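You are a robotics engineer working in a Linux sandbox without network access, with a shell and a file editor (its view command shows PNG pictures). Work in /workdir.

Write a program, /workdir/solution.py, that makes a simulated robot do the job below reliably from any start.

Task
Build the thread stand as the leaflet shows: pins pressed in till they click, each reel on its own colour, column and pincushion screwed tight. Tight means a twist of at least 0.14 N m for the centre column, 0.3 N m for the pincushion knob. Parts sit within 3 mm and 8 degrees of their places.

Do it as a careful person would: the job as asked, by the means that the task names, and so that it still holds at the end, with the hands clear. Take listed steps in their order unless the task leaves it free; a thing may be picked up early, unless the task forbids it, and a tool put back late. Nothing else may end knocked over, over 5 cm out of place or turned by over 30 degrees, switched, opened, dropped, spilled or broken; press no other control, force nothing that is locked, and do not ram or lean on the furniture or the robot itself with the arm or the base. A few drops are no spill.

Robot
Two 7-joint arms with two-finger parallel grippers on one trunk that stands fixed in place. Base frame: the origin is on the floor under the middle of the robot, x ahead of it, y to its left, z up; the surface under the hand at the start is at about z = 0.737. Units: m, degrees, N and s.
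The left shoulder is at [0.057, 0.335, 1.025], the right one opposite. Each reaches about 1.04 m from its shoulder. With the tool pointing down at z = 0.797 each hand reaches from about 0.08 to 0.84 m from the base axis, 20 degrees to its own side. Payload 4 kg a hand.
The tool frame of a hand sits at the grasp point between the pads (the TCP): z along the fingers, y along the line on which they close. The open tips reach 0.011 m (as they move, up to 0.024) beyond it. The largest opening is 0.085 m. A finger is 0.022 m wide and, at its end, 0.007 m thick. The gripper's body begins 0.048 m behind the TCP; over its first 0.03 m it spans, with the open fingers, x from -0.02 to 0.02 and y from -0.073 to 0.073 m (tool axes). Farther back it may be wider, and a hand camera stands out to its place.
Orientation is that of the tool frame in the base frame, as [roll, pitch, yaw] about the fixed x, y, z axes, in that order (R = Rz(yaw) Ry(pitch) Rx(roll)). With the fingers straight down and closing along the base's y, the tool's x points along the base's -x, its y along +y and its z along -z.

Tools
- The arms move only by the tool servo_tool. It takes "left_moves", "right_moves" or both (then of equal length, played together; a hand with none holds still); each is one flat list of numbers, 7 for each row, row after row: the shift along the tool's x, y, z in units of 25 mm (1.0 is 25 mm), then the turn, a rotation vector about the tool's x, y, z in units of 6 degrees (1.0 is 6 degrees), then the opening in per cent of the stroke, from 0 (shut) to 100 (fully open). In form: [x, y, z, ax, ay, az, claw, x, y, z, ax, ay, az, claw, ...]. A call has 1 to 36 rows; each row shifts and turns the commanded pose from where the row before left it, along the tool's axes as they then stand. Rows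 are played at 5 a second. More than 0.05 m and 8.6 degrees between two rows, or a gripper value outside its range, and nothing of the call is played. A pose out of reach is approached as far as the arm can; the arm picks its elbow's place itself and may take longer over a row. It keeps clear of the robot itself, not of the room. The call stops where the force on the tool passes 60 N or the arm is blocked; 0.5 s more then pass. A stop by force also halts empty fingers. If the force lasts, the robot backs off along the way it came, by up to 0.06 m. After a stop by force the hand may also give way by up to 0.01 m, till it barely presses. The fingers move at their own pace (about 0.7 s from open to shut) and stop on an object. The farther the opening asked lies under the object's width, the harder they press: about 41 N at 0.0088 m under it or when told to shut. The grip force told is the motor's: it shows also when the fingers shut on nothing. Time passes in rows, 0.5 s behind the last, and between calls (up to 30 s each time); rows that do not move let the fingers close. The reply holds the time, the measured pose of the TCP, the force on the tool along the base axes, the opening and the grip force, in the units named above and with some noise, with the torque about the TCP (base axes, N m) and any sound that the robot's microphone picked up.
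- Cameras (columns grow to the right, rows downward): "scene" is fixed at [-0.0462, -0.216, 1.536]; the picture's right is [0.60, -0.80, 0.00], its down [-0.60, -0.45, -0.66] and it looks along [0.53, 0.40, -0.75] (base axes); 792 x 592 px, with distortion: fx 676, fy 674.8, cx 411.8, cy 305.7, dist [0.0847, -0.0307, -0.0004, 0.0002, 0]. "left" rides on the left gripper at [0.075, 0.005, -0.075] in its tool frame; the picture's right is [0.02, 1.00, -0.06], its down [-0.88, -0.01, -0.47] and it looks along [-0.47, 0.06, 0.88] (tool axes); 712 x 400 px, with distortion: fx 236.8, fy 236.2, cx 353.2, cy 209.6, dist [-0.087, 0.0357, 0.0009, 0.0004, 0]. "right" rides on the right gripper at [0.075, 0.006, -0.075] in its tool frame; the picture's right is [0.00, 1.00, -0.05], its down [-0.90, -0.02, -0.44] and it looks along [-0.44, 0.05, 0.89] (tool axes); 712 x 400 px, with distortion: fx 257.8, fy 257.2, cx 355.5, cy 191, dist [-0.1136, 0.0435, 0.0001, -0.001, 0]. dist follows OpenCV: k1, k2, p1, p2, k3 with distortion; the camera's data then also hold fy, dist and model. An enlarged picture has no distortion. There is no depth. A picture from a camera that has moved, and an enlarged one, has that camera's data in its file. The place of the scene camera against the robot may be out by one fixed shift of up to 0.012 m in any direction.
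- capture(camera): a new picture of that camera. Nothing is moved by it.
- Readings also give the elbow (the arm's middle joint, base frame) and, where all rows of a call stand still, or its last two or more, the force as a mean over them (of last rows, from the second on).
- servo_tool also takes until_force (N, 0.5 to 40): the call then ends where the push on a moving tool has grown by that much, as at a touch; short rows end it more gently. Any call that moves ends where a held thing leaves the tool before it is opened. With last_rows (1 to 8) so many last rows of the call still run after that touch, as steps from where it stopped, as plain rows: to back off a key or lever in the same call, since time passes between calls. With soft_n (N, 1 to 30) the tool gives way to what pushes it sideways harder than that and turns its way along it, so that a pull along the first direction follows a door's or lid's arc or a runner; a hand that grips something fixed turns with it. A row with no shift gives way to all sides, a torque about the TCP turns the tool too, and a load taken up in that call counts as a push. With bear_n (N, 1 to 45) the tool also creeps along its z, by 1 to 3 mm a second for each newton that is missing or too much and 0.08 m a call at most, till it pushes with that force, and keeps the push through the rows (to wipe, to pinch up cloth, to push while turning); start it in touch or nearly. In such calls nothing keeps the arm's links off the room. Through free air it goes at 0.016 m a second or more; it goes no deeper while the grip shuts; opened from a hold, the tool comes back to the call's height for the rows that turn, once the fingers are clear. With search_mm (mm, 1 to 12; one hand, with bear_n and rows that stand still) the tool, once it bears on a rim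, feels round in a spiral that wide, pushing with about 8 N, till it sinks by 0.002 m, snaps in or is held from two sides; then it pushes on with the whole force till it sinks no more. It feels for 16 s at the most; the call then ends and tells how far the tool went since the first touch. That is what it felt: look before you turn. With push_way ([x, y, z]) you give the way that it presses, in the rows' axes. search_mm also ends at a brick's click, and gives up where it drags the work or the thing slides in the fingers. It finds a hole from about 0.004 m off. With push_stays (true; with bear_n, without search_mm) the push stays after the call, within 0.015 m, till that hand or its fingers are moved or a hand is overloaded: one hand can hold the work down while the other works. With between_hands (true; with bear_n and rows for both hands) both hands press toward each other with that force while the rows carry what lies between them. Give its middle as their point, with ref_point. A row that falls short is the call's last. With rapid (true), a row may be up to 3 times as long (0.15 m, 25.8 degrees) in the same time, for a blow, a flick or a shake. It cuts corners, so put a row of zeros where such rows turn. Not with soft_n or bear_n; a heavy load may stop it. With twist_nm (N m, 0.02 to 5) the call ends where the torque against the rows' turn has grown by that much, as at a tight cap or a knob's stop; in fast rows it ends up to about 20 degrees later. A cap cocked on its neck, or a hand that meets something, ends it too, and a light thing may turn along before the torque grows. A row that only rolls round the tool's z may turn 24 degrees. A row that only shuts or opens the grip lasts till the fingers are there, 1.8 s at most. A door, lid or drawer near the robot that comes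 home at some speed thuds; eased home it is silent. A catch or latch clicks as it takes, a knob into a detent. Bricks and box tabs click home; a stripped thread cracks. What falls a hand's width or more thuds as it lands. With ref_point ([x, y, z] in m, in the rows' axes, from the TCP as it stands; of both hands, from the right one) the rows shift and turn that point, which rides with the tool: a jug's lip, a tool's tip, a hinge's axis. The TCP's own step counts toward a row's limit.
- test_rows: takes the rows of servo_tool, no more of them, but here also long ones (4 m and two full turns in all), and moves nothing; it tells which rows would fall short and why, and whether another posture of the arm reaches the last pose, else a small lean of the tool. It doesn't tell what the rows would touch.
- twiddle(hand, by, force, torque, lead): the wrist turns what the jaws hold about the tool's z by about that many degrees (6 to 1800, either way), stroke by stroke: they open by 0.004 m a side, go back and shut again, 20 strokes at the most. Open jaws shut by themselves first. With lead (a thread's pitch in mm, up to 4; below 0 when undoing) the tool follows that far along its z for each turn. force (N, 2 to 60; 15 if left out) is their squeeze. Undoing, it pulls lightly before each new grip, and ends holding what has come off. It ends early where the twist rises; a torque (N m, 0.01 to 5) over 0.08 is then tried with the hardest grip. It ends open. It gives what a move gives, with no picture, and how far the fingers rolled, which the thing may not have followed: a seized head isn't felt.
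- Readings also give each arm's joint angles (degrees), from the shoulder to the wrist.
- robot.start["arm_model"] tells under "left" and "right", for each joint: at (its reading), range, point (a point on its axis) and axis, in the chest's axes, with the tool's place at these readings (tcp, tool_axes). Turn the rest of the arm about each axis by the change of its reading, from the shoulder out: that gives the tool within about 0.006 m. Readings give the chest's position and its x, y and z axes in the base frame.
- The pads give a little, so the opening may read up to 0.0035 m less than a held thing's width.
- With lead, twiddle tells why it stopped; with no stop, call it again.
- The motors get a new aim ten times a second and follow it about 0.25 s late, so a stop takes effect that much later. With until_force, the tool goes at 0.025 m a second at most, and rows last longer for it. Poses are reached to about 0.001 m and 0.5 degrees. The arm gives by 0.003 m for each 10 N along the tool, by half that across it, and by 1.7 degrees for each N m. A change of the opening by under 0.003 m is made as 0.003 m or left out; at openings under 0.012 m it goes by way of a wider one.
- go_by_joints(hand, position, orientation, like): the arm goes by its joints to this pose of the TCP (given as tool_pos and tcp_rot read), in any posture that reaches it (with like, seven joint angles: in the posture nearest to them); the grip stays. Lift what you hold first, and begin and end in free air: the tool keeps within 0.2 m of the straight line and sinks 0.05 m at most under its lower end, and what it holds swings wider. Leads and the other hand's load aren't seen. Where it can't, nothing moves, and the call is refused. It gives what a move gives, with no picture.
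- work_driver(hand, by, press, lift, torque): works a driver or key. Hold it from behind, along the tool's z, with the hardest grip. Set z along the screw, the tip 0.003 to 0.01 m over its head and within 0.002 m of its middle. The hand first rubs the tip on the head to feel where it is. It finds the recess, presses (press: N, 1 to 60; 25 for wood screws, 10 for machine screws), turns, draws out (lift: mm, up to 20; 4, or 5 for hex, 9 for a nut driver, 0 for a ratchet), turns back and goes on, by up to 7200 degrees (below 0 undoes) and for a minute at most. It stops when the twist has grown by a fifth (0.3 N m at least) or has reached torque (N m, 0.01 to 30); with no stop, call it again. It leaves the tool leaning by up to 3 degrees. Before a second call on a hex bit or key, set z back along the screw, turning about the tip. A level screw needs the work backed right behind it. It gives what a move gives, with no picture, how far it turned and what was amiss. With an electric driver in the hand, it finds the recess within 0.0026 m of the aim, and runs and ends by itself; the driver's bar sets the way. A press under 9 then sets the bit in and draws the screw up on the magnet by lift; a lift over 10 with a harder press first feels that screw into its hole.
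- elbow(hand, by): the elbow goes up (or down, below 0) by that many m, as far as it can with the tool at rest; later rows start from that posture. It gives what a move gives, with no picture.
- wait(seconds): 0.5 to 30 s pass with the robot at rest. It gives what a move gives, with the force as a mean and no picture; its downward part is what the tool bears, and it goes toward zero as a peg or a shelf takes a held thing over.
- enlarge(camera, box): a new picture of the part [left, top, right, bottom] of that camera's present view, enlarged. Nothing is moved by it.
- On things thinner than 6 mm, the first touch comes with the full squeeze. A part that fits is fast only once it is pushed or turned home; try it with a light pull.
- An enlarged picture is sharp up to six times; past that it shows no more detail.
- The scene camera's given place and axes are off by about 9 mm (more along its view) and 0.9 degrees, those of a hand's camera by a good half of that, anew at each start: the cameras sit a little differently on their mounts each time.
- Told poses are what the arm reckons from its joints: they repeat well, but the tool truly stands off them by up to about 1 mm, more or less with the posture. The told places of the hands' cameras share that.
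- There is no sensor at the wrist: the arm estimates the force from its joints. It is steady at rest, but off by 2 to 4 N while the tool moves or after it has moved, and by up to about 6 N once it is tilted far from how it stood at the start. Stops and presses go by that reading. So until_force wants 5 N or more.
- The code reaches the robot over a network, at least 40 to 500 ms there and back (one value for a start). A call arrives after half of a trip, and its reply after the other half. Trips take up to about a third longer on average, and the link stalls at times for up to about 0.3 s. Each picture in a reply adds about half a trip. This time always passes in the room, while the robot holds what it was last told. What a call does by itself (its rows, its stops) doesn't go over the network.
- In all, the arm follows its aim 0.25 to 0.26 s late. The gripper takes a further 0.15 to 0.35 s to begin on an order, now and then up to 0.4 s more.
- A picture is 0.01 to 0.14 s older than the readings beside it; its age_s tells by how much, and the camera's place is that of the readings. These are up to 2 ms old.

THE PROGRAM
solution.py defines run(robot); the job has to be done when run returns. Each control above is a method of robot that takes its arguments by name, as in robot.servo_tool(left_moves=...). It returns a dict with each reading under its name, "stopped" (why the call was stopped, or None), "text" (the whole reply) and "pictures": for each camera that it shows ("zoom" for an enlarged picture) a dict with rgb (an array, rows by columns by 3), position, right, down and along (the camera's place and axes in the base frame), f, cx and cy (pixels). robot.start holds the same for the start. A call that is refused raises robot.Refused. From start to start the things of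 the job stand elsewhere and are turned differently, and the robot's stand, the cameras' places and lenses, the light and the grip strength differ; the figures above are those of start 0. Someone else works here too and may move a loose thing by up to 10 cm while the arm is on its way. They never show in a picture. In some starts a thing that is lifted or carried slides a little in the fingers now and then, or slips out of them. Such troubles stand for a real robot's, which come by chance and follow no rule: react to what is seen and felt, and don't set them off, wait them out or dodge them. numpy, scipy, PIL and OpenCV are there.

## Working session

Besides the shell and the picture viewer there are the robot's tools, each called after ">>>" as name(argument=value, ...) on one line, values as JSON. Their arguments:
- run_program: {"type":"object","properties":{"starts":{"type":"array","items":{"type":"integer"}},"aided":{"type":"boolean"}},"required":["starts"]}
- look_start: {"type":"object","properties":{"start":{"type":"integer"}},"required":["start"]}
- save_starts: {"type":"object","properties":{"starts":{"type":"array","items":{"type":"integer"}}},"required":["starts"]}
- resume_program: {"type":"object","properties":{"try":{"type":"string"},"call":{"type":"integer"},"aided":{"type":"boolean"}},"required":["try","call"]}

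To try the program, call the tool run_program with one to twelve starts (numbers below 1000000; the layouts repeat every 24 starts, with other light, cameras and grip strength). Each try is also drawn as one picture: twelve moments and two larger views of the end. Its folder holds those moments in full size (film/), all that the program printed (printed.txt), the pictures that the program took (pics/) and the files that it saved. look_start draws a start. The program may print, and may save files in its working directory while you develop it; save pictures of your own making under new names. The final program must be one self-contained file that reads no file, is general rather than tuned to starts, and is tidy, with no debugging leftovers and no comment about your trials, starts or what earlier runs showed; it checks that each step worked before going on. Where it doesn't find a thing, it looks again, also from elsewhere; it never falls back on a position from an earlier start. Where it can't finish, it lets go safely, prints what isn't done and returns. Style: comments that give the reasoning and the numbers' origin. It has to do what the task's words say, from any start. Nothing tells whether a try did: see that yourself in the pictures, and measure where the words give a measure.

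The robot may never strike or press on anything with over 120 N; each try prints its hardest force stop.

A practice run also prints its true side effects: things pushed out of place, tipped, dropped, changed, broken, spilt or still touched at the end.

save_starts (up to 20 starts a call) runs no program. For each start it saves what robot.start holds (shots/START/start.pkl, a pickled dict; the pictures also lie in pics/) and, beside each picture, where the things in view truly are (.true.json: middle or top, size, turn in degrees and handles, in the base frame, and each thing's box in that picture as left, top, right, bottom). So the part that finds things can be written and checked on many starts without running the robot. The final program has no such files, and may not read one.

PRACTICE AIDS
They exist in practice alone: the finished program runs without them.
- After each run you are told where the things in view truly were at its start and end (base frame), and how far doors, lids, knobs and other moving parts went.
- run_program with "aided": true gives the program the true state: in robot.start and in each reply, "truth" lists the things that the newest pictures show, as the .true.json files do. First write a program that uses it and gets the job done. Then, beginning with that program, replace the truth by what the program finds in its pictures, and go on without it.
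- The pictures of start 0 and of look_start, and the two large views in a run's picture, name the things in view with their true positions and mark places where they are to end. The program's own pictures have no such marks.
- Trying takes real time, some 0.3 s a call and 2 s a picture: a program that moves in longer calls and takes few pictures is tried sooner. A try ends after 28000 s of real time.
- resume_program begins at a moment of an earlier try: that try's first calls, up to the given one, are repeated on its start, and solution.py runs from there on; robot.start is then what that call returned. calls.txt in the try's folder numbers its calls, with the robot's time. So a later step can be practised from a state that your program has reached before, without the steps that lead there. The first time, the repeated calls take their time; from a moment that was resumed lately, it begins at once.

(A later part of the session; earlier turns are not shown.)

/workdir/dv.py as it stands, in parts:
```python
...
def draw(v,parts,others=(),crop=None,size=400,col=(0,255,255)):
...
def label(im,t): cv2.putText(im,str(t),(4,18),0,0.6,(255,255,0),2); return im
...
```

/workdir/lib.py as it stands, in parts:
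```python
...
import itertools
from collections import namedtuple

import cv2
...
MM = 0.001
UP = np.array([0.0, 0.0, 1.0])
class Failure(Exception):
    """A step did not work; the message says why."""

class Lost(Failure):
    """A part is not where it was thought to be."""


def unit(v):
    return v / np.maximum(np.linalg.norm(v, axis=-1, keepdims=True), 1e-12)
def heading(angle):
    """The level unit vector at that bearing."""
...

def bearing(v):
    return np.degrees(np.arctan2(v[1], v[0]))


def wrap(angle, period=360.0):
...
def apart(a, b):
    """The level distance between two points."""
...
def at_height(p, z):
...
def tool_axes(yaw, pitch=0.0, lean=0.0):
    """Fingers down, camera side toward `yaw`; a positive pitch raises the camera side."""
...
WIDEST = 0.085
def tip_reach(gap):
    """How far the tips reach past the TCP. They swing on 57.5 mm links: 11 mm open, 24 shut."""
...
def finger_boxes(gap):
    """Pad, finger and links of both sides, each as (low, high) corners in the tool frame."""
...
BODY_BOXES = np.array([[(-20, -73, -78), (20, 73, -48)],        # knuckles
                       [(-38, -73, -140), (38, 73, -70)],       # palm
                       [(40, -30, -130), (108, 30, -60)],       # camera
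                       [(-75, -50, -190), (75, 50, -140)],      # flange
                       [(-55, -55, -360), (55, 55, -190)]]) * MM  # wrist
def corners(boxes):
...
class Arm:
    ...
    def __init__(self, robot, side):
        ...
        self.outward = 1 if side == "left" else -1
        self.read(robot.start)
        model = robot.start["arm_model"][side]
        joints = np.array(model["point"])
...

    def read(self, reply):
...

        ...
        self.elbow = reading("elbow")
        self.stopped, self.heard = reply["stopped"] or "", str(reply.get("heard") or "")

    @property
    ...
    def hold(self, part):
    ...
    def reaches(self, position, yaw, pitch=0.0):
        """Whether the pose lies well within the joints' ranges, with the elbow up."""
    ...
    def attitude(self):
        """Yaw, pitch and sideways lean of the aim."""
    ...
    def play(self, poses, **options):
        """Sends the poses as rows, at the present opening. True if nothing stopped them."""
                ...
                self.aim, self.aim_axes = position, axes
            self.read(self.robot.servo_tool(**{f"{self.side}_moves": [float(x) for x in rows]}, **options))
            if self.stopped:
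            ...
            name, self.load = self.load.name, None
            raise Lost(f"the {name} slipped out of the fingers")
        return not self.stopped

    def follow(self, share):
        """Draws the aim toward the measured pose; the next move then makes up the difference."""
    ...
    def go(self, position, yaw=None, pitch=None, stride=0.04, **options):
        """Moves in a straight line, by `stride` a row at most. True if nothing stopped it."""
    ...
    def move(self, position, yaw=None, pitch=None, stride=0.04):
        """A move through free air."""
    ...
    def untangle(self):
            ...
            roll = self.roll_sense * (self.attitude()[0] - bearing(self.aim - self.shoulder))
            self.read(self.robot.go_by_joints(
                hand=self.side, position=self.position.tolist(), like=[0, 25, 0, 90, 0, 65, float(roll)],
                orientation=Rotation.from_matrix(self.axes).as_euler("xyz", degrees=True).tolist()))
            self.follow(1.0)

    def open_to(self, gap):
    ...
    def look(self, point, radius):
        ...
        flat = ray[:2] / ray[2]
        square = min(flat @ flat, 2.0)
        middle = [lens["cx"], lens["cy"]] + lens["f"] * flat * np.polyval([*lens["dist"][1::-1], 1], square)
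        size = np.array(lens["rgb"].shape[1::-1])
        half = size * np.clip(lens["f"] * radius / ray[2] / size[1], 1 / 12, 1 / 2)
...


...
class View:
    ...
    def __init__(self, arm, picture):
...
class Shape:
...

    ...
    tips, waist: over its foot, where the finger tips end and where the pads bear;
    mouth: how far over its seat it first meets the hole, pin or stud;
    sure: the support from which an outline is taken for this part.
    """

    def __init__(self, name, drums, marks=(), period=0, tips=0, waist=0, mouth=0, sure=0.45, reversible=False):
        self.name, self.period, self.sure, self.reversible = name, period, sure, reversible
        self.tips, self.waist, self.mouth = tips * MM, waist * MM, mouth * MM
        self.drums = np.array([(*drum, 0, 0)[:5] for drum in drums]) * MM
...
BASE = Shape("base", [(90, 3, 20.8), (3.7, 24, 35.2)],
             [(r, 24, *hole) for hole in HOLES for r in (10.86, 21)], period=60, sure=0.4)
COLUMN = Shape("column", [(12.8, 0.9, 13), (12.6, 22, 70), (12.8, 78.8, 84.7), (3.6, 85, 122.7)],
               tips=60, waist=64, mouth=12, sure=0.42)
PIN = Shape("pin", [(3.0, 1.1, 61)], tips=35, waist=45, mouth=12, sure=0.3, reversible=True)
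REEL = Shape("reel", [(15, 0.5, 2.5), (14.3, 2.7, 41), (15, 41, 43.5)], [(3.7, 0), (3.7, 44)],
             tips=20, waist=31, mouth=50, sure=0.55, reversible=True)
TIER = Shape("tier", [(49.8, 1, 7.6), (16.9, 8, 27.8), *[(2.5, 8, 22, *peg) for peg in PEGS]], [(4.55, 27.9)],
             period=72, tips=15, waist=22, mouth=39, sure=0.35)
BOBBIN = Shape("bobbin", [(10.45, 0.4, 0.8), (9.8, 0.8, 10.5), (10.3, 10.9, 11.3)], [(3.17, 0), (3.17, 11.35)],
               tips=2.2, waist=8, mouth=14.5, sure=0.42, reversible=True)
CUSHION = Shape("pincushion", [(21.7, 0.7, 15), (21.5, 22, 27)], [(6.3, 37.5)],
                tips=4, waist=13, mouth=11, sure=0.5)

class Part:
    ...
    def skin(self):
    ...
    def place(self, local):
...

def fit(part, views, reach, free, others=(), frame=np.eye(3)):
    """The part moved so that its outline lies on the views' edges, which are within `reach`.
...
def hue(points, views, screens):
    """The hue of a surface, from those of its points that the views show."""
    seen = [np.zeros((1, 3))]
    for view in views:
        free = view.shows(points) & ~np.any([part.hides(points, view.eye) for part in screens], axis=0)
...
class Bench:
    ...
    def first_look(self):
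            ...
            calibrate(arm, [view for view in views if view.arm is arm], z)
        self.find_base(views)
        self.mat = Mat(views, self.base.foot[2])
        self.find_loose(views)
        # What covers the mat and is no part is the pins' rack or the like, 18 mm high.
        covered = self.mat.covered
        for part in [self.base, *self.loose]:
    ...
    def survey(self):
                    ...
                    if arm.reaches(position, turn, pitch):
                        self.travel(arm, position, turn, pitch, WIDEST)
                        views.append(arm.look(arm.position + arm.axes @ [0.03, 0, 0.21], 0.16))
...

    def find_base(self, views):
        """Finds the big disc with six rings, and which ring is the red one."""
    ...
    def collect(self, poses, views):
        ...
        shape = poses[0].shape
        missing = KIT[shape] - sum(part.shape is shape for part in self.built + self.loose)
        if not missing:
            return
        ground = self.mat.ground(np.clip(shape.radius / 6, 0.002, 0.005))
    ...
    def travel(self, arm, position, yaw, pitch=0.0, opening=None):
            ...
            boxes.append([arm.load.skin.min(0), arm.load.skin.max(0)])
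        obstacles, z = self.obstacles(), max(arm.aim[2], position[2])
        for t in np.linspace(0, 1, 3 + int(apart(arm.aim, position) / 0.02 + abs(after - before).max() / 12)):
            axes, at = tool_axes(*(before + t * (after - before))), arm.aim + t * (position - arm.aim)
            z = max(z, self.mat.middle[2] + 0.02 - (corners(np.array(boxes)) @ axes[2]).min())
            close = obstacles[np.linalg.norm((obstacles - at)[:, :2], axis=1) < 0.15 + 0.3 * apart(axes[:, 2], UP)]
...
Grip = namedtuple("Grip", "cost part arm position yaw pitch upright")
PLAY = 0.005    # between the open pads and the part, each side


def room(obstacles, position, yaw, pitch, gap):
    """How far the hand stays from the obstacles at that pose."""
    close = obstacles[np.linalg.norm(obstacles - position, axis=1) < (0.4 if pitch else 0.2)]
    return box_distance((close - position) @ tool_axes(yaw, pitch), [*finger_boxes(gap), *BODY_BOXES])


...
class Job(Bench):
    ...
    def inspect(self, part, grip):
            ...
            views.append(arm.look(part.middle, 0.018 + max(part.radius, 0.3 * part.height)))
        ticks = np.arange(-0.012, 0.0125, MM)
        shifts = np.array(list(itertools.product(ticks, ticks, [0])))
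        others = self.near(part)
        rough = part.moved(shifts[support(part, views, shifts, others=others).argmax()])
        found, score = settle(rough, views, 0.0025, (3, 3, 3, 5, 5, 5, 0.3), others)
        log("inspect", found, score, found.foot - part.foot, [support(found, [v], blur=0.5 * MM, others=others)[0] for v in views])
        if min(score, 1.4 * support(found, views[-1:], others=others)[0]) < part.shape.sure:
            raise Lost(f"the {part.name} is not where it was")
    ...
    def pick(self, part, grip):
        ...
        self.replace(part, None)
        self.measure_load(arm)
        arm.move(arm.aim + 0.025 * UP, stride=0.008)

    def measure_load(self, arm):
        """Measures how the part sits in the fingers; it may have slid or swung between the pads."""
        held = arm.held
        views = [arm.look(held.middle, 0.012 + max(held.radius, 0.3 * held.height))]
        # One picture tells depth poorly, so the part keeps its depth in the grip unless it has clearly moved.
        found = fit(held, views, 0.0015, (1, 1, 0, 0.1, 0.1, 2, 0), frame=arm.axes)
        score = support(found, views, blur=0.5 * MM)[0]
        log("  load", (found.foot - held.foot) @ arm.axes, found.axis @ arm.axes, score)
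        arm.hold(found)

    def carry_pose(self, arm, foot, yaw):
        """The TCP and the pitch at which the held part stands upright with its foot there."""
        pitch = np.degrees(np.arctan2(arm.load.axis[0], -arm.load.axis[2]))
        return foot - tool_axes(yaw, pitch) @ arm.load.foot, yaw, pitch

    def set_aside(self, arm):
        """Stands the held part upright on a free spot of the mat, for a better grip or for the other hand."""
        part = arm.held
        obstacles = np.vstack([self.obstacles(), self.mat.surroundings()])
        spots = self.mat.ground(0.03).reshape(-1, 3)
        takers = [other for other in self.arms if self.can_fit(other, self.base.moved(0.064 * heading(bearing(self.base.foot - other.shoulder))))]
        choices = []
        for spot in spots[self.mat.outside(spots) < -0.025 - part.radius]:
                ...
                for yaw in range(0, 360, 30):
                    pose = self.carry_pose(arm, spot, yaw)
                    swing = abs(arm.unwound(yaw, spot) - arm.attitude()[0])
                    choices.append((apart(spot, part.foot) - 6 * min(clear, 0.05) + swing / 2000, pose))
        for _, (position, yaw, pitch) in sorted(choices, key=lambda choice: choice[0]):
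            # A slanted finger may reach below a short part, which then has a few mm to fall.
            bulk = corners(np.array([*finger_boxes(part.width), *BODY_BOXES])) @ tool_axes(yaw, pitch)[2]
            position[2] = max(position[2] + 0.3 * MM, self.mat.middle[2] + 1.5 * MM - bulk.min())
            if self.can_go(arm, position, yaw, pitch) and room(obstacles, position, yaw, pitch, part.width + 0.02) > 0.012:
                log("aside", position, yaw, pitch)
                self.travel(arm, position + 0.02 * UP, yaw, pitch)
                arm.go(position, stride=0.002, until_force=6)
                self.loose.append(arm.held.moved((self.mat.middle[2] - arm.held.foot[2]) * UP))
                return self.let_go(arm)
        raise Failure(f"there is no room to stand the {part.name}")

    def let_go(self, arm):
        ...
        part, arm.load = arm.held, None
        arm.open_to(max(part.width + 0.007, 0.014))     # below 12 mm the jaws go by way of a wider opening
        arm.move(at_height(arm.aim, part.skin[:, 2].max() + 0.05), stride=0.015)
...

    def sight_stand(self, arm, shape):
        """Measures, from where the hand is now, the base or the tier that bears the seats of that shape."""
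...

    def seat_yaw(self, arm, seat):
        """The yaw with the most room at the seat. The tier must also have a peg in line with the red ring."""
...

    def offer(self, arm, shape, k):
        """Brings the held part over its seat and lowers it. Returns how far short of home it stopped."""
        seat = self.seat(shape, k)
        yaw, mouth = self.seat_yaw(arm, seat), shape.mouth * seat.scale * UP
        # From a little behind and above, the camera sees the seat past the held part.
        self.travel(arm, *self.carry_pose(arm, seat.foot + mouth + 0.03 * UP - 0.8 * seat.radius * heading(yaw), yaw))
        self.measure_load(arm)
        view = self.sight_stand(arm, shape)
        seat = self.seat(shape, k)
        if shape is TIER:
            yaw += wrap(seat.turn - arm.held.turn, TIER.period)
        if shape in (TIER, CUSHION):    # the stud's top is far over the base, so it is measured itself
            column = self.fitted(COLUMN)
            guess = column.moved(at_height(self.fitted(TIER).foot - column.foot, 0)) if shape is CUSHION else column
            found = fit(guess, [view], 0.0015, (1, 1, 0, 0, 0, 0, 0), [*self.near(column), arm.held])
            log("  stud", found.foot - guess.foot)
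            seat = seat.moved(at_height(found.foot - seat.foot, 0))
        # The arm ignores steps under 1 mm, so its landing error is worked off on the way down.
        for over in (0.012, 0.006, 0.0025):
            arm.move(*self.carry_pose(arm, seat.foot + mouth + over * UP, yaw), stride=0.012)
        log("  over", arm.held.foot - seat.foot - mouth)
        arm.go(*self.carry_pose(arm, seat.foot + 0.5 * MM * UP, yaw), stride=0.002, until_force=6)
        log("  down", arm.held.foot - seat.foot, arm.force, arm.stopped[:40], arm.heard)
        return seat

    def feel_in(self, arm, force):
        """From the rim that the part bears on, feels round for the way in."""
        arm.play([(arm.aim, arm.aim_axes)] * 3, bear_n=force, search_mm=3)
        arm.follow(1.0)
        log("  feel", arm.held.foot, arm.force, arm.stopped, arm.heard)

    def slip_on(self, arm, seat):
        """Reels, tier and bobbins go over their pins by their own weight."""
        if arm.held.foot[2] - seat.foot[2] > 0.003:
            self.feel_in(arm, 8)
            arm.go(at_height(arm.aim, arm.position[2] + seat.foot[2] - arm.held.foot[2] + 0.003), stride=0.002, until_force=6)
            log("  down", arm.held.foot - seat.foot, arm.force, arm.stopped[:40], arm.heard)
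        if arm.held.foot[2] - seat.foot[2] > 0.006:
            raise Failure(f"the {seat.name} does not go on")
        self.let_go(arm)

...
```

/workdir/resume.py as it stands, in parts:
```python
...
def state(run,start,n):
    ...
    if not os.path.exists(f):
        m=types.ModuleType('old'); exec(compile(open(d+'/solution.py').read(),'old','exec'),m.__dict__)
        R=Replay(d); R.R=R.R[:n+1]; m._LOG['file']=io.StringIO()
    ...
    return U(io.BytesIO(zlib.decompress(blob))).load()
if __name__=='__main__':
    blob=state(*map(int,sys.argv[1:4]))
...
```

View /workdir/v/m.png

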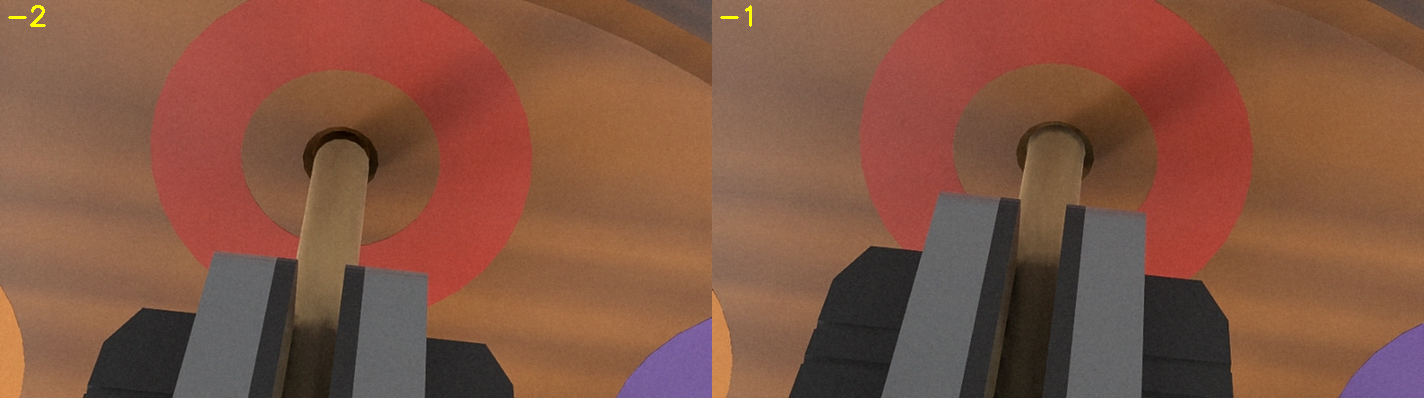

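```bash
cd /workdir && cat > harvest.py <<'E'
"""harvest(run,start): for each enlarge call: caller, job's parts at that time (plain data)"""
import sys,gc,io,os,pickle,types,numpy as np
from replay import *
def harvest(run,start):
    d=folder(run,start); f=d+'/harvest.pkl'
    if not os.path.exists(f):
        m=types.ModuleType('old'); exec(compile(open(d+'/solution.py').read(),'old','exec'),m.__dict__)
        R=Replay(d); m._LOG['file']=io.StringIO(); out={}; look=m.Arm.look
        names={v:k for k,v in m.__dict__.items() if type(v) is m.Shape}
        P=lambda p: p and (names[p.shape],p.foot,p.scale,p.axes,p.colour)
        def spy(arm,*a):
            fr=sys._getframe(1); chain=[]; job=None
            while fr:
                chain.append(fr.f_code.co_name)
                if type(fr.f_locals.get('self')) is m.Job: job=fr.f_locals['self']
                fr=fr.f_back
            v=look(arm,*a)
            out[R.n]=dict(chain=chain[:3],held=P(arm.held) if arm.load else None,base=P(job.base),built=[P(p) for p in job.built],loose=[P(p) for p in job.loose],err=arm.mount_error)
            return v
        m.Arm.look=spy
        try: m._run(R)
        except (Diverged,Exception) as e: print('ended',repr(e))
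        pickle.dump(out,open(f,'wb'))
    return pickle.load(open(f,'rb'))
def cases(lib,run,start,lo=0,hi=10**9):
    H=harvest(run,start); arms,V=Replay(folder(run,start)).views(lib,lo,hi)
    P=lambda t: t and lib.Part(getattr(lib,t[0]),*t[1:])
    for v in V:
        if v.n not in H: continue
        h=H[v.n]; v.arm.mount_error=h['err']; v.correct(); v.chain=h['chain']; v.held=P(h['held']); v.base=P(h['base']); v.built=list(map(P,h['built'])); v.loose=list(map(P,h['loose']))
    return [v for v in V if v.n in H]
if __name__=='__main__':
    for s in sys.argv[2:]: harvest(sys.argv[1],s)
E
export OMP_NUM_THREADS=1; python3 harvest.py 16 3 9 & python3 harvest.py 16 0 1; wait
cat > t9.py <<'E'
from dv import *
from harvest import cases
ims=[]
for st in (3,0,1):
  for v in cases(lib,16,st):
    if v.chain[0]!='measure_load': continue
    h=v.held
    f=fit(h,[v],0.0015,(3,1,3,0.1,0.1,2,0),frame=v.tool)
    g=fit(h,[v],0.0015,(3,1,3,0.1,5,2,0),frame=v.tool)
    tl=np.degrees(np.cross(h.axis,g.axis)@v.tool[:,1])
    print(st,v.n,v.chain[1],h.shape.name,((f.foot-h.foot)@v.tool*1e3).round(1),((g.foot-h.foot)@v.tool*1e3).round(1),tl.round(1),[round(float(support(p,[v],blur=.0005)[0]),2) for p in (h,f,g)])
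    if st==3 and v.n in (78,109,204,295,526,553,766,200): ims.append(label(draw(v,[g]),v.n))
mont(ims,'v/m.png',2)
E
python3 t9.py
```

```text
ended Failure('the pin did not click')
ended Failure('the pin did not click')
ended Failure('the pin did not click')
3 74 pick column [ 0.2 -0.2 -0.7] [ 0.3 -0.2 -0.8] -0.1 [0.64, 0.63, 0.63]
3 78 offer column [ 0.2  0.1 -0.1] [ 0.2 -0.  -0.2] -0.0 [0.42, 0.42, 0.42]
3 104 pick pin [-0.1 -0.4 -0.1] [-0.2 -0.3  1.7] 2.0 [0.16, 0.15, 0.12]
3 109 offer pin [ 1.1  0.4 -1. ] [ 0.9  0.4 -0.6] 0.2 [0.57, 0.63, 0.63]
3 136 pick pin [ 0.3  0.1 -0.3] [0.  0.1 0.1] 0.2 [0.47, 0.48, 0.48]
3 141 offer pin [ 0.3 -0.1 -0.4] [ 0.6 -0.1 -1. ] -0.4 [0.53, 0.55, 0.55]
3 168 pick pin [-0.  -0.2  0.2] [-1.  -0.1  1.9] 1.0 [0.1, 0.1, 0.1]
3 173 offer pin [ 0.3  0.3 -0.7] [ 0.1  0.3 -0.3] 0.2 [0.62, 0.61, 0.61]
3 200 pick pin [ 0.5  0.7 -0.6] [-1.4  0.6  3.1] 2.6 [0.21, 0.27, 0.27]
3 204 offer pin [ 0.7 -1.3 -1.2] [ 0.1 -1.3 -0.1] 0.7 [0.33, 0.6, 0.59]
3 230 pick pin [-1.8  0.   1.6] [-3.6  0.   3.1] -0.1 [0.31, 0.31, 0.32]
3 235 offer pin [-0.3 -0.   0.3] [ 0.8 -0.  -1.8] -1.3 [0.6, 0.59, 0.61]
3 260 pick pin [ 0.3 -0.  -0.8] [-0.9 -0.   1.5] 1.4 [0.39, 0.38, 0.39]
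3 264 offer pin [ 0.9  0.4 -0.5] [-0.2  0.5  1.4] 1.2 [0.56, 0.5, 0.5]
3 290 pick reel [ 1.  -0.3 -0.5] [ 1.1 -0.3 -0.5] 0.1 [0.64, 0.69, 0.69]
3 295 offer reel [ 0.4  0.5 -0.5] [ 0.4  0.5 -0.5] -0.0 [0.64, 0.65, 0.65]
3 319 pick reel [ 1.3 -0.3 -0.7] [ 0.9 -0.2 -0.7] -0.4 [0.66, 0.67, 0.68]
3 324 offer reel [ 0.3  0.1 -0.6] [ 0.2  0.1 -0.8] -0.4 [0.66, 0.65, 0.65]
3 349 pick reel [ 0.8 -0.5 -0.8] [ 0.7 -0.5 -0.7] 0.0 [0.68, 0.69, 0.69]
3 354 offer reel [ 0.9  0.  -0.9] [ 0.9  0.  -0.9] -0.1 [0.64, 0.65, 0.65]
3 379 pick reel [ 0.8 -0.3 -0.9] [ 0.5 -0.3 -1.6] -1.1 [0.72, 0.72, 0.63]
3 384 offer reel [ 0.4  0.1 -0.8] [ 0.5  0.1 -0.9] -0.1 [0.68, 0.69, 0.69]
3 409 pick reel [ 0.7 -0.2 -0.8] [ 0.9 -0.3 -1.5] -0.4 [0.73, 0.72, 0.71]
3 413 offer reel [ 0.6  0.1 -0.9] [ 0.6  0.2 -1. ] -0.2 [0.68, 0.59, 0.59]
3 437 pick reel [ 0.9  0.1 -0.3] [ 1.   0.1 -1. ] -0.6 [0.7, 0.72, 0.72]
3 441 offer reel [-0.3 -0.3  0.3] [ 0.1 -0.3 -0.6] -0.5 [0.66, 0.69, 0.68]
3 522 pick tier [ 0.5 -0.3 -0.1] [ 0.5 -0.3 -0.1] -0.0 [0.6, 0.62, 0.62]
3 526 offer tier [-0.1  0.3 -0.3] [-0.1  0.3 -0.3] -0.0 [0.56, 0.59, 0.59]
3 549 pick bobbin [-0.1  0.1  0.1] [-1.4  0.1  1.3] -1.5 [0.56, 0.57, 0.54]
3 553 offer bobbin [ 0.2 -0.1 -0.3] [ 0.1 -0.1 -0.3] -0.1 [0.49, 0.49, 0.49]
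3 576 pick bobbin [-1.2  0.1  0.9] [-1.9 -0.   1.6] -0.9 [0.54, 0.53, 0.52]
3 580 offer bobbin [-1.7 -0.2  1.6] [-0.  -0.2  0.1] 0.6 [0.5, 0.48, 0.5]
3 603 pick bobbin [-1.2 -0.   1.2] [-1.4 -0.   1.3] -1.0 [0.65, 0.63, 0.63]
3 607 offer bobbin [-1.5  0.2  1.5] [ 2.1  0.2 -1.9] 1.8 [0.44, 0.44, 0.46]
3 632 pick bobbin [-1.5 -0.   1.3] [-1.6 -0.   1.3] -0.3 [0.67, 0.66, 0.66]
3 658 pick bobbin [-1.3  0.2  1.2] [-1.3  0.2  1.2] -0.0 [0.66, 0.66, 0.66]
3 662 offer bobbin [-0.5 -0.   0.9] [-0.3 -0.   0.8] 0.9 [0.52, 0.53, 0.54]
3 687 pick bobbin [ 0.2  0.2 -0.3] [ 0.2  0.2 -0.2] 0.9 [0.49, 0.49, 0.5]
3 708 pick bobbin [-0.1  0.2  0.4] [-1.5  0.2  1.6] -1.6 [0.53, 0.55, 0.53]
3 712 offer bobbin [ 0.1 -0.2  0.4] [ 0.2 -0.2  0.4] 0.1 [0.45, 0.48, 0.48]
3 738 pick pincushion [ 0.3 -0.1 -0. ] [ 0.3 -0.1  0.2] 0.5 [0.47, 0.47, 0.47]
3 762 pick pincushion [ 0.2 -0.3  0.1] [ 0.4 -0.3 -0.5] -0.7 [0.5, 0.51, 0.51]
3 766 offer pincushion [-0.2 -0.1  0.1] [-0.2 -0.2  0.2] 0.3 [0.45, 0.45, 0.45]
0 75 pick column [ 1.7  0.  -1.7] [ 1.5 -0.  -0.8] 0.7 [0.56, 0.57, 0.57]
0 79 offer column [ 1.6  0.5 -1.1] [ 1.5  0.4 -0.3] 0.7 [0.47, 0.52, 0.53]
0 105 pick pin [-0.5 -0.3  0.5] [ 1.7 -0.1 -0.3] 1.3 [0.15, 0.15, 0.14]
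0 110 offer pin [ 0.4 -0.  -0.4] [ 0.5 -0.  -0.6] -0.1 [0.51, 0.51, 0.51]
0 137 pick pin [-0.  -0.  -0.2] [ 0.6  0.1 -1.4] -0.7 [0.42, 0.42, 0.42]
0 142 offer pin [-0.1  0.2  0. ] [ 0.8  0.2 -1.7] -0.9 [0.49, 0.49, 0.49]
0 169 pick pin [ 0.1  0.2 -0.3] [-0.7  0.1  1.4] 1.0 [0.47, 0.45, 0.45]
0 174 offer pin [ 0.2  0.1 -0.8] [ 0.5  0.1 -1.2] -0.3 [0.5, 0.51, 0.51]
1 80 pick column [ 0.  -0.2 -0.3] [ 0.  -0.2 -0.2] 0.1 [0.57, 0.58, 0.58]
1 84 offer column [ 0.4 -0.2 -0.3] [ 0.4 -0.2 -0.3] 0.1 [0.53, 0.53, 0.53]
1 112 pick pin [-2.4 -0.2  2.5] [-1.4 -0.1  0.3] -0.9 [0.1, 0.17, 0.13]
1 117 offer pin [ 0.4 -0.  -0.2] [-0.1 -0.1  1. ] 0.5 [0.41, 0.42, 0.42]
1 144 pick pin [-0.1 -0.3  0.1] [ 0.5 -0.3 -1.2] -0.6 [0.36, 0.44, 0.43]
1 149 offer pin [0.1 0.1 0. ] [-0.8  0.1  2.1] 1.0 [0.47, 0.41, 0.41]
1 176 pick pin [ 0.3 -0.1 -0.8] [-0.7 -0.2  1.3] 0.9 [0.19, 0.17, 0.17]
1 181 offer pin [-0.  -0.1 -0.1] [ 0.3 -0.1 -0.8] -0.3 [0.42, 0.41, 0.41]
1 208 pick pin [-3.3 -0.   3.9] [-1.4 -0.   0.2] -1.5 [0.13, 0.24, 0.23]
1 212 offer pin [ 0.1 -0.  -0.5] [ 0.1 -0.  -0.4] 0.0 [0.48, 0.48, 0.48]
```

View /workdir/v/m.png

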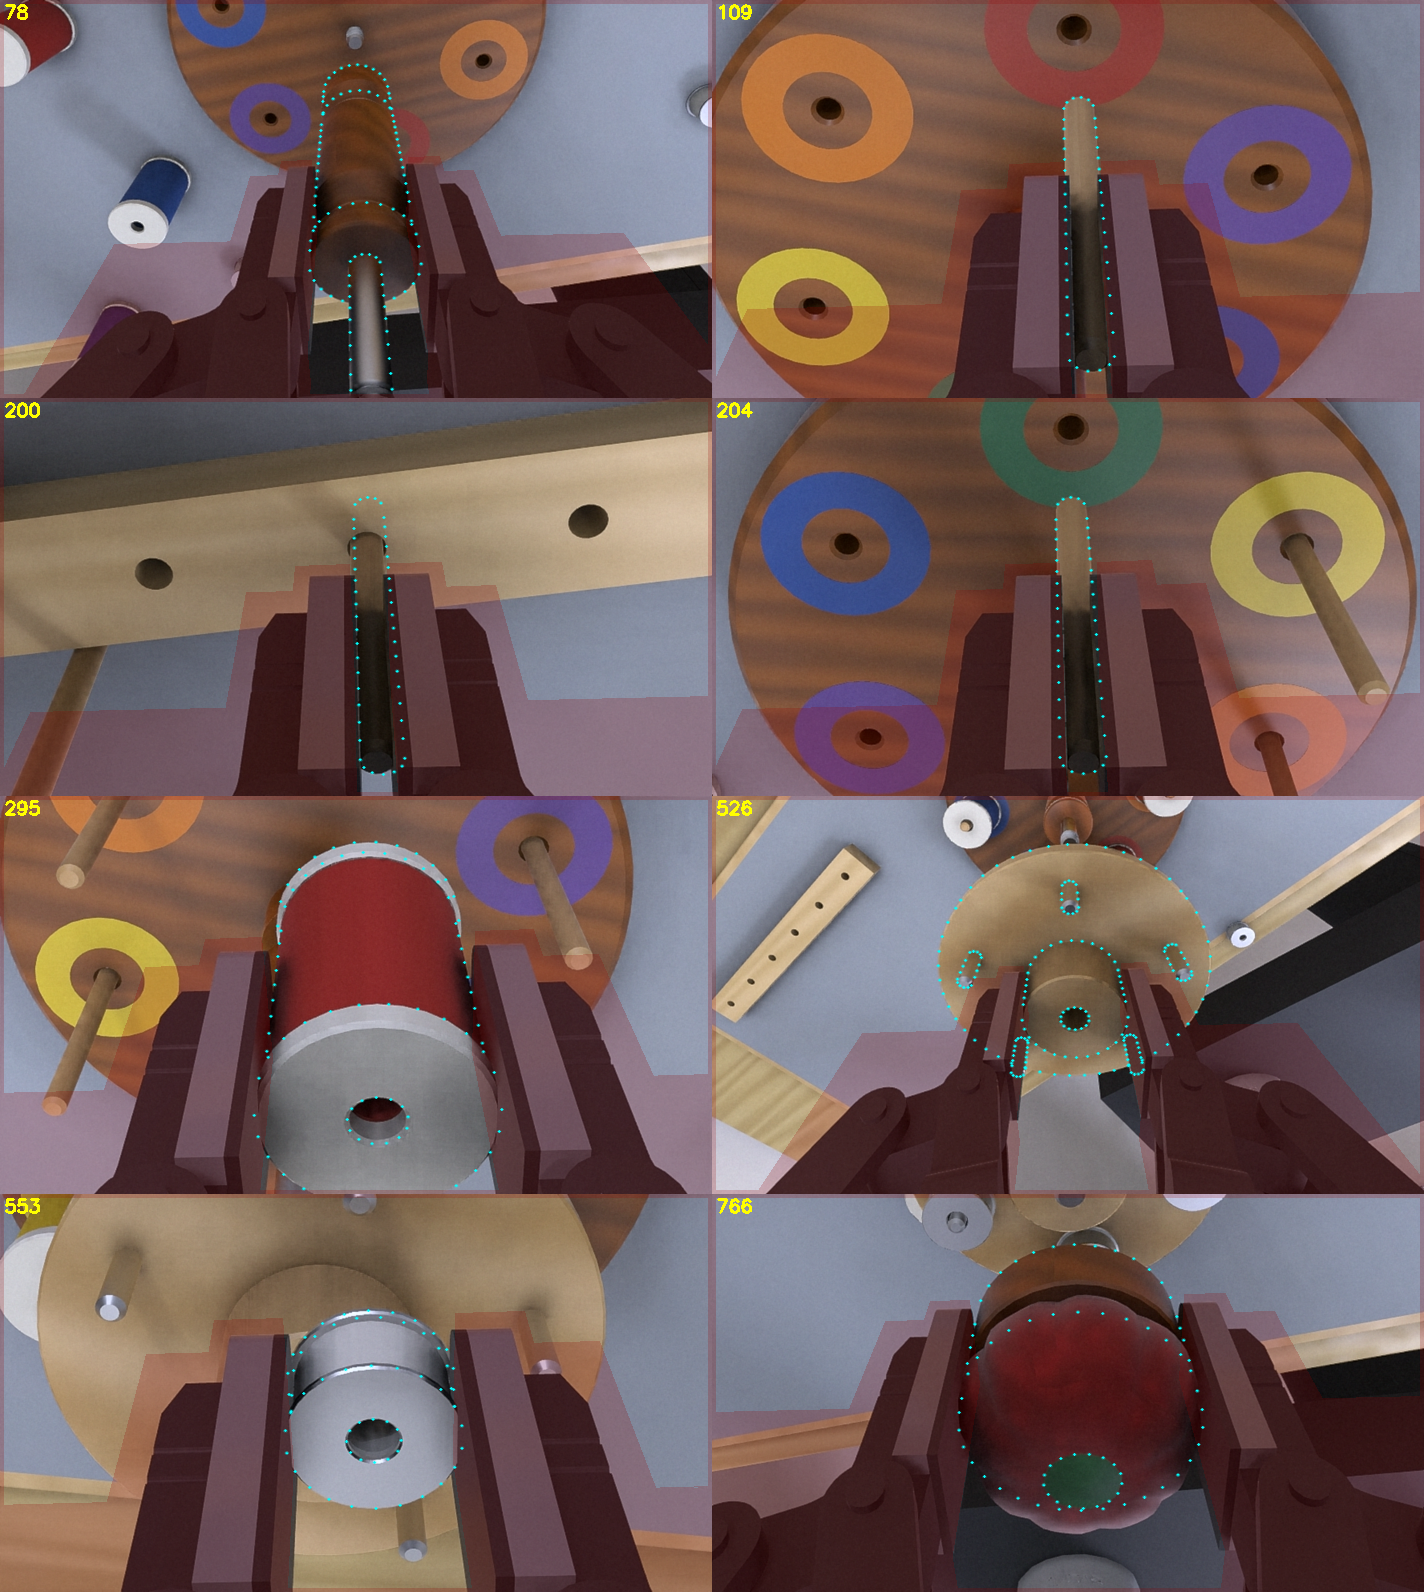

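```bash
cd /workdir && python3 - <<'E'
def sub(p,*pairs):
    s=open(p).read()
    for a,b in pairs:
        assert s.count(a)==1,(p,a,s.count(a))
        s=s.replace(a,b)
    open(p,'w').write(s)
open('ed.py','w').write('''def sub(p,*pairs):
    p='/workdir/src/'+p; s=open(p).read()
    for a,b in pairs:
        assert s.count(a)==1,(p,a,s.count(a))
        s=s.replace(a,b)
    open(p,'w').write(s)
def between(p,a,b,new):
    """replace from the start of a up to (not including) b; b=None: to the end"""
    p='/workdir/src/'+p; s=open(p).read(); assert s.count(a)==1,(a,s.count(a))
    i=s.index(a); j=s.index(b,i+len(a)) if b else len(s)
    open(p,'w').write(s[:i]+new+s[j:])
''')
from ed import *
sub('a_head.py',('''def bearing(v):''','''def square(reach):
    """Level shifts by up to `reach` each way, a mm apart."""
    ticks = np.arange(-reach, reach + MM / 2, MM)
    return np.array(list(itertools.product(ticks, ticks, [0])))


def bearing(v):'''))
sub('c_arm.py',
('''        self.read(robot.start)
''','''        self.heard = ""
        self.read(robot.start)
'''),
('''        self.stopped, self.heard = reply["stopped"] or "", str(reply.get("heard") or "")
''','''        self.stopped = reply["stopped"] or ""
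        self.heard += str(reply.get("heard") or "")

    def call(self, tool, **arguments):
        try:
            reply = getattr(self.robot, tool)(**arguments)
        except self.robot.Refused as refusal:
            self.follow(1.0)
            raise Failure(f"{tool} was refused: {refusal}") from None
        self.read(reply)
        return reply
'''),
('''self.read(self.robot.servo_tool(**{f"{self.side}_moves": [float(x) for x in rows]}, **options))''','''self.call("servo_tool", **{f"{self.side}_moves": [float(x) for x in rows]}, **options)'''),
('''            self.read(self.robot.go_by_joints(
                hand=self.side, position=self.position.tolist(), like=[0, 25, 0, 90, 0, 65, float(roll)],
                orientation=Rotation.from_matrix(self.axes).as_euler("xyz", degrees=True).tolist()))
''','''            self.call("go_by_joints", hand=self.side, position=self.position.tolist(),
                      orientation=Rotation.from_matrix(self.axes).as_euler("xyz", degrees=True).tolist(),
                      like=[0, 25, 0, 90, 0, 65, float(roll)])
'''),
('''        square = min(flat @ flat, 2.0)
        middle = [lens["cx"], lens["cy"]] + lens["f"] * flat * np.polyval([*lens["dist"][1::-1], 1], square)
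''','''        distortion = np.polyval([*lens["dist"][1::-1], 1], min(flat @ flat, 2.0))
        middle = [lens["cx"], lens["cy"]] + lens["f"] * flat * distortion
'''))
sub('e_parts.py',
('''    mouth: how far over its seat it first meets the hole, pin or stud;
''','''    mouth: how far over its seat it first meets the hole, pin or stud;
    rest: how far over its seat it stops at most, once it has found the way on;
'''),
('''    def __init__(self, name, drums, marks=(), period=0, tips=0, waist=0, mouth=0, sure=0.45, reversible=False):
''','''    def __init__(self, name, drums, marks=(), period=0, tips=0, waist=0, mouth=0, rest=3, sure=0.4, reversible=False):
'''),
('''self.tips, self.waist, self.mouth = tips * MM, waist * MM, mouth * MM''','''self.tips, self.waist, self.mouth, self.rest = tips * MM, waist * MM, mouth * MM, rest * MM'''),
(', period=60, sure=0.4)',', period=60)'),
('tips=60, waist=64, mouth=12,','tips=60, waist=64, mouth=12, rest=7.5,'),
('tips=35, waist=45, mouth=12,','tips=35, waist=45, mouth=12, rest=7.5,'),
('tips=4, waist=13, mouth=11,','tips=4, waist=13, mouth=11, rest=12,'),
)
sub('g_bench.py',
('''    """The hue of a surface, from those of its points that the views show."""
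    seen = [np.zeros((1, 3))]
''','''    """The hue of a surface, from those of its points that the views show."""
    seen = [np.zeros((1, 3))]
'''),
('''        self.find_base(views)
        self.find_loose(views)

    def survey''','''        self.find_base(views)
        self.find_loose(views)
        return views

    def survey'''),
('''self.travel(arm, position, turn, pitch, WIDEST)''','''self.travel(arm, position, turn, pitch, None if arm.load else WIDEST)'''),
('''    def find_base(self, views):''','''    def look_round(self, arm):
        """Three views of the stand, from all round."""
        views = []
        for yaw in bearing(self.base.foot - arm.shoulder) + np.array([-110, 0, 110]):
            position = self.base.foot + 0.02 * heading(yaw) + 0.25 * UP
            while not arm.reaches(position, yaw):
                position += 0.1 * (self.park_place(arm) - position)
            self.travel(arm, position, yaw, opening=WIDEST)
            views.append(arm.look(self.base.foot + 0.06 * UP, 0.1))
        return views

    def find_base(self, views):'''),
('''        missing = KIT[shape] - sum(part.shape is shape for part in self.built + self.loose)
        if not missing:
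''','''        held = [arm.load for arm in self.arms if arm.load]
        missing = KIT[shape] - sum(part.shape is shape for part in self.built + self.loose + held)
        if not missing:
'''),
('''        obstacles, z = self.obstacles(), max(arm.aim[2], position[2])
''','''        obstacles, z = self.obstacles(), max(arm.aim[2], position[2])
        # A loose part may have been moved into the way, so longer moves pass over the tallest.
        tallest = max([0.01, *(part.height for part in self.loose if apart(arm.aim, position) > 0.01)])
'''),
('''self.mat.middle[2] + 0.02 - (corners''','''self.mat.middle[2] + tallest + 0.01 - (corners'''),
)
between('h_job.py','''        ticks = np.arange(-0.012, 0.0125, MM)''','''        log("inspect"''','''        others = self.near(part)
        found, score = settle(nudge(part, views, square(0.012), others), views, 0.0025, (3, 3, 3, 5, 5, 5, 0.3), others)
        if np.radians(found.tilt) * max(found.height, 2 * found.radius) < 1.3 * MM:     # no more than the fit's error
            found = fit(found.moved(turn=np.cross(found.axis, UP)), views, MM, (1, 1, 1, 0, 0, 1, 0), others)
''')
sub('e_parts.py',('''def fit(part, views,''','''def nudge(part, views, shifts, others=()):
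    """The part after that shift which gives it the most support."""
    return part.moved(shifts[support(part, views, shifts, others=others).argmax()])


def fit(part, views,'''))
sub('h_job.py',('''        self.measure_load(arm)
        arm.move(arm.aim + 0.025 * UP, stride=0.008)
''','''        arm.move(arm.aim + 0.025 * UP, stride=0.008)
'''),
('''                self.travel(arm, position + 0.02 * UP, yaw, pitch)
                arm.go(position, stride=0.002, until_force=6)
''','''                self.travel(arm, position + 0.02 * UP, yaw, pitch)
                self.measure_load(arm)
                position, yaw, pitch = self.standing_pose(arm, spot, yaw)
                arm.move(position + 0.01 * UP, yaw, pitch)
                arm.go(position, stride=0.002, until_force=6)
'''),
('''                    pose = self.carry_pose(arm, spot, yaw)
''',''),
('''swing / 2000, pose))
        for _, (position, yaw, pitch) in sorted(choices, key=lambda choice: choice[0]):
            # A slanted finger may reach below a short part, which then has a few mm to fall.
            bulk = corners(np.array([*finger_boxes(part.width), *BODY_BOXES])) @ tool_axes(yaw, pitch)[2]
            position[2] = max(position[2] + 0.3 * MM, self.mat.middle[2] + 1.5 * MM - bulk.min())
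            if self.can_go(arm, position, yaw, pitch) and room(obstacles, position, yaw, pitch, part.width + 0.02) > 0.012:
''','''swing / 2000, spot, yaw))
        for _, spot, yaw in sorted(choices, key=lambda choice: choice[0]):
            pose = position, yaw, pitch = self.standing_pose(arm, spot, yaw)
            if self.can_go(arm, *pose) and room(obstacles, *pose, part.width + 0.02) > 0.012:
'''),
('''        takers = [other for other in self.arms if self.can_fit(other, self.base.moved(0.064 * heading(bearing(self.base.foot - other.shoulder))))]
''','''        takers = [other for other in self.arms if all(self.can_fit(other, self.seat(*step)) for step in STEPS[:7])]
'''),
('''    def set_aside(self, arm):''','''    def standing_pose(self, arm, spot, yaw):
        """The same for the mat. A slanted finger may reach below a short part, which then has a few mm to fall."""
        position, yaw, pitch = self.carry_pose(arm, spot + 0.3 * MM * UP, yaw)
        bulk = corners(np.array([*finger_boxes(arm.gap), *BODY_BOXES])) @ tool_axes(yaw, pitch)[2]
        return at_height(position, max(position[2], spot[2] + 1.5 * MM - bulk.min())), yaw, pitch

    def set_aside(self, arm):'''),
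('''arm.open_to(max(part.width + 0.007, 0.014))     # below''','''arm.open_to(max(part.width + 0.007, arm.gap, 0.014))     # below'''),
)
between('h_job.py','''    def measure_load(self, arm):''','''    def carry_pose''','''    def measure_load(self, arm):
        """Measures how the part sits in the fingers; it may have slid or swung between the pads."""
        held = arm.held
        views = [arm.look(held.middle, 0.015 + max(held.radius, 0.3 * held.height))]
        kept = fit(held, views, 0.0015, (1, 1, 0, 0.1, 0.1, 2, 0), frame=arm.axes)
        waist, shifts = held.place(held.shape.waist * UP), square(0.012) @ arm.axes.T[[0, 2, 1]]
        swung = [held.carried(waist, np.eye(3), waist, Rotation.from_rotvec(angle * arm.axes[:, 1]).as_matrix())
                 for angle in np.radians(np.arange(-24, 25, 4))]
        # Of poses that look alike, the one that has moved least is the likeliest.
        merits = np.array([support(part, views, shifts) - 5 * np.linalg.norm(shifts, axis=1)
                           - 0.15 * np.linalg.norm(part.axis - held.axis) for part in swung])
        i, j = np.unravel_index(merits.argmax(), merits.shape)
        slid = fit(swung[i].moved(shifts[j]), views, 0.0015, (2, 1, 2, 0.1, 3, 2, 0), frame=arm.axes)
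        # One picture tells depth and tilt poorly, so they stay as gripped unless the part has clearly moved.
        gain = support(slid, views, blur=0.5 * MM)[0] - support(kept, views, blur=0.5 * MM)[0]
        moved = gain > 0.06 or abs((kept.foot - held.foot) @ arm.axes[:, 0]) > 1.3 * MM
        log("  load" + " SLID" * int(moved), (kept.foot - held.foot) @ arm.axes, support(kept, views, blur=0.5 * MM)[0], gain, (slid.foot - held.foot) @ arm.axes, np.degrees(np.cross(held.axis, slid.axis) @ arm.axes[:, 1]))
        arm.hold(slid if moved else kept)

''')
between('h_job.py','''    def sight_stand(self, arm, shape):''','''    def seat_yaw''','''    def sight_stand(self, arm, shape, newcomer):
        """Measures, from where the hand is now, the base or the tier that bears the seats of that shape."""
        bearer = self.fitted(TIER) if shape in (BOBBIN, CUSHION) else self.base
        views, others = [arm.look(bearer.middle, bearer.radius)], [*self.near(bearer), newcomer]
        found = fit(nudge(bearer, views, square(0.015), others), views, 0.002, (3, 3, 0, 0, 0, 3, 0), others)
        score = support(found, views, blur=0.5 * MM, others=others)[0]
        log("  sight", found.foot - bearer.foot, wrap(found.turn - self.base.turn), score)
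        if score < bearer.shape.sure:
            raise Failure(f"the {bearer.name} is not where it was")
        if bearer is self.base:
            self.shift_stand(found)
        else:
            self.shift_tier(found)
        return views

    def shift_tier(self, found):
        tier = self.fitted(TIER)
        self.built = [part.carried(tier.foot, tier.axes, found.foot, found.axes) if part.shape in (TIER, BOBBIN)
                      else part for part in self.built]

''')
between('h_job.py','''    def offer(self, arm, shape, k):''',None,'''    def offer(self, arm, shape, k):
        """Brings the held part close over its seat. Returns the seat as measured."""
        seat = self.seat(shape, k)
        yaw, mouth = self.seat_yaw(arm, seat), shape.mouth * seat.scale * UP
        # From a little behind and above, the camera sees the seat past the held part.
        self.travel(arm, *self.carry_pose(arm, seat.foot + mouth + 0.03 * UP - 0.8 * seat.radius * heading(yaw), yaw))
        self.measure_load(arm)
        views = self.sight_stand(arm, shape, arm.held)
        seat = self.seat(shape, k)
        if shape is TIER:
            yaw += wrap(seat.turn - arm.held.turn, TIER.period)
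        if shape in (TIER, CUSHION):    # the stud's top is far over the base, so it is measured itself
            column = self.fitted(COLUMN)
            guess = column.moved(at_height(self.fitted(TIER).foot - column.foot, 0)) if shape is CUSHION else column
            found = fit(guess, views, 0.0015, (1, 1, 0, 0, 0, 0, 0), [*self.near(column), arm.held])
            log("  stud", found.foot - guess.foot)
            seat = seat.moved(at_height(found.foot - seat.foot, 0))
        # The arm ignores steps under 1 mm, so its landing error is worked off on the way down.
        for over in (0.012, 0.006, 0.0025):
            arm.move(*self.carry_pose(arm, seat.foot + mouth + over * UP, yaw), stride=0.012)
        return seat

    def put_on(self, arm, shape, k):
        """Lowers the held part into its hole or over its pin, as far as it goes freely. Returns the seat."""
        arm.heard = ""
        for _ in range(3):
            seat = self.offer(arm, shape, k)
            arm.go(*self.carry_pose(arm, seat.foot + 0.5 * MM * UP, arm.attitude()[0]), stride=0.002, until_force=6)
            log("  down", arm.held.foot - seat.foot, arm.stopped[:40], arm.heard)
            if arm.held.foot[2] - seat.foot[2] > shape.rest:
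                # It bears on the rim, where a pin catches even if it is only 0.3 mm off.
                arm.play([(arm.aim, arm.aim_axes)] * 3, bear_n=20 if shape is PIN else 8, search_mm=3)
                log("  feel", arm.held.foot - seat.foot, arm.stopped[26:80], arm.heard)
            if arm.held.foot[2] - seat.foot[2] <= shape.rest:
                return seat
            arm.move(arm.aim + (seat.foot[2] + shape.mouth + 0.015 - arm.held.foot[2]) * UP, stride=0.008)
        raise Failure(f"the {seat.name} does not go on")

    def press_in(self, arm, seat):
        """Presses a pin down till it clicks: in the grip, and if it slides there, with the shut finger tips."""
        def press(depth, force):
            arm.go(arm.aim - (depth + 1.3 * force * Arm.GIVE) * UP, stride=0.0015, until_force=force)
            log("  press", arm.position - seat.foot, list(arm.force), arm.stopped[:40], arm.heard)
            arm.move(arm.aim + abs(arm.force[2]) * Arm.GIVE * UP)

        if "snap" not in arm.heard:
            press(arm.held.foot[2] - seat.foot[2], 28)
        self.let_go(arm)
        if "snap" not in arm.heard:
            arm.open_to(0)
            arm.move(seat.foot + (seat.height + tip_reach(0) + PIN.mouth) * UP, pitch=0)
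            press(PIN.mouth, 40)
            arm.move(arm.aim + 0.03 * UP)
        if "snap" not in arm.heard:
            raise Failure("a pin did not click")

    def screw_on(self, arm, seat):
        """Runs the part down its thread and tightens it."""
        held, arm.load = arm.held, None
        start, depth, turns = arm.position, held.foot[2] - seat.foot[2], 0.0
        while turns < depth / LEAD + 4:     # the thread may take a turn to catch, and the pads slip a little
            reply = arm.call("twiddle", hand=arm.side, by=720, force=20, torque=TWIST, lead=LEAD / MM)
            arm.follow(1.0)
            arm.opening = arm.gap
            turns += abs(reply.get("fingers rolled", 720)) / 360
            log("  twiddle", arm.position - start, turns, reply["time"], arm.stopped, arm.heard)
            if arm.stopped:
                break
            arm.move(start - min(turns * LEAD, depth) * UP)     # the hand lags behind the lead
        tight = "torque asked for" in arm.stopped
        arm.move(at_height(arm.aim, held.skin[:, 2].max() + 0.05), stride=0.015)
        if not tight:
            raise Failure(f"the {seat.name} did not come tight")

    def find_on_seat(self, seat, views):
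        """The part as the views show it on its seat, home or part way; None if it is not there."""
        others = self.near(seat)
        rough = nudge(seat, views, np.outer(np.arange(0, seat.shape.mouth, MM), UP), others)
        found = fit(rough, views, 0.002, (0.3, 0.3, 2, 0, 0, 3, 0), others)
        score = support(found, views, blur=0.5 * MM, others=others)[0]
        log("  seated", found.foot - seat.foot, wrap(found.turn - seat.turn), score)
        return found if score > max(seat.shape.sure, 0.4) else None

    def attempt(self, shape, k):
        """Fetches a part and fits it. Returns views of the result."""
        arm = self.take(self.seat(shape, k))
        seat = self.put_on(arm, shape, k)
        if shape in (COLUMN, CUSHION):
            self.screw_on(arm, seat)
            views = self.look_round(arm)
            self.find_base(views)       # it turns along on the mat as the thread comes tight
            return views
        if shape is PIN:
            self.press_in(arm, seat)
        else:
            self.let_go(arm)
        return self.sight_stand(arm, shape, seat)

    def recover(self):
        """After a mishap: gets the hands clear, sees where everything is now and empties them."""
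        for arm in self.arms:
            with suppress(Failure):
                arm.move(arm.aim + 0.03 * UP, stride=0.01)
        views = self.take_stock()
        for arm in self.arms:
            if arm.load:
                self.make_way(arm)
                self.set_aside(arm)
        return views

    def fit_part(self, shape, k):
        """Tries till the part is seen to sit in its place."""
        trouble, fast = None, shape in (REEL, TIER, BOBBIN)
        for _ in range(12):
            try:
                log("STEP" if not trouble else "RECOVER", shape.name, k)
                views = self.recover() if trouble else self.attempt(shape, k)
            except Failure as failure:
                log("TROUBLE", failure)
                trouble = failure
                continue
            seat, fast = self.seat(shape, k), fast or not trouble
            found = self.find_on_seat(seat, nearest_views(views, seat.middle))
            if found and fast and (shape is PIN or found.foot[2] - seat.foot[2] < 0.003):
                self.built.append(seat)
                return
            if found and trouble:       # it is part way on: that one is to be taken and fitted anew
                self.loose = [part for part in self.loose if not part.overlaps(found)] + [found]
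            trouble = None if trouble else Failure(f"the {seat.name} is not in its place")
        raise trouble or Failure(f"the {shape.name} could not be fitted")

    def finish(self):
        for step in STEPS[len(self.built):]:
            self.fit_part(*step)

    def withdraw(self):
        """Puts down whatever is still held, and takes the hands clear."""
        for arm in self.arms if self.base else []:
            with suppress(Failure):
                if arm.load:
                    self.set_aside(arm)
            with suppress(Failure):
                self.park(arm)


def seat_bearing(seat, base, arm):
    """Where the camera side should point at a seat: away from the column, else along the arm."""
    return bearing(seat.foot - (base.foot if apart(seat.foot, base.foot) > 0.01 else arm.shoulder))


def run(robot):
    job = Job(robot)
    try:
        job.first_look()
        job.finish()
    except Failure as failure:
        left = Counter(shape.name for shape, _ in STEPS[len(job.built):])
        print(f"Not finished: {failure}. Still to be fitted:", ", ".join(f"{n} x {name}" for name, n in left.items()))
    job.withdraw()


''')
sub('h_job.py',('''PLAY = 0.005    # between the open pads and the part, each side
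''','''PLAY = 0.005        # between the open pads and the part, each side
LEAD = 0.00125      # both studs have an M8 thread
TWIST = 0.55        # N m; the task asks for 0.14 and 0.3, and the arm's estimate may be off by 0.15

# The leaflet's order: each step is a shape and the number of its seat.
STEPS = [(COLUMN, 0), *[(PIN, k) for k in range(6)], *[(REEL, k) for k in range(6)],
         (TIER, 0), *[(BOBBIN, k) for k in range(5)], (CUSHION, 0)]
'''))
sub('a_head.py',('from collections import namedtuple\n','from collections import Counter, namedtuple\nfrom contextlib import suppress\n'),
('''class Lost(Failure):
    """A part is not where it was thought to be."""


''',''))
E
sed -i 's/raise Lost(/raise Failure(/' src/*.py; grep -n Lost src/*.py; python3 build.py dev; python3 -m pyflakes lib.py 2>&1 | head
```

```text
python3.13: No module named pyflakes
```

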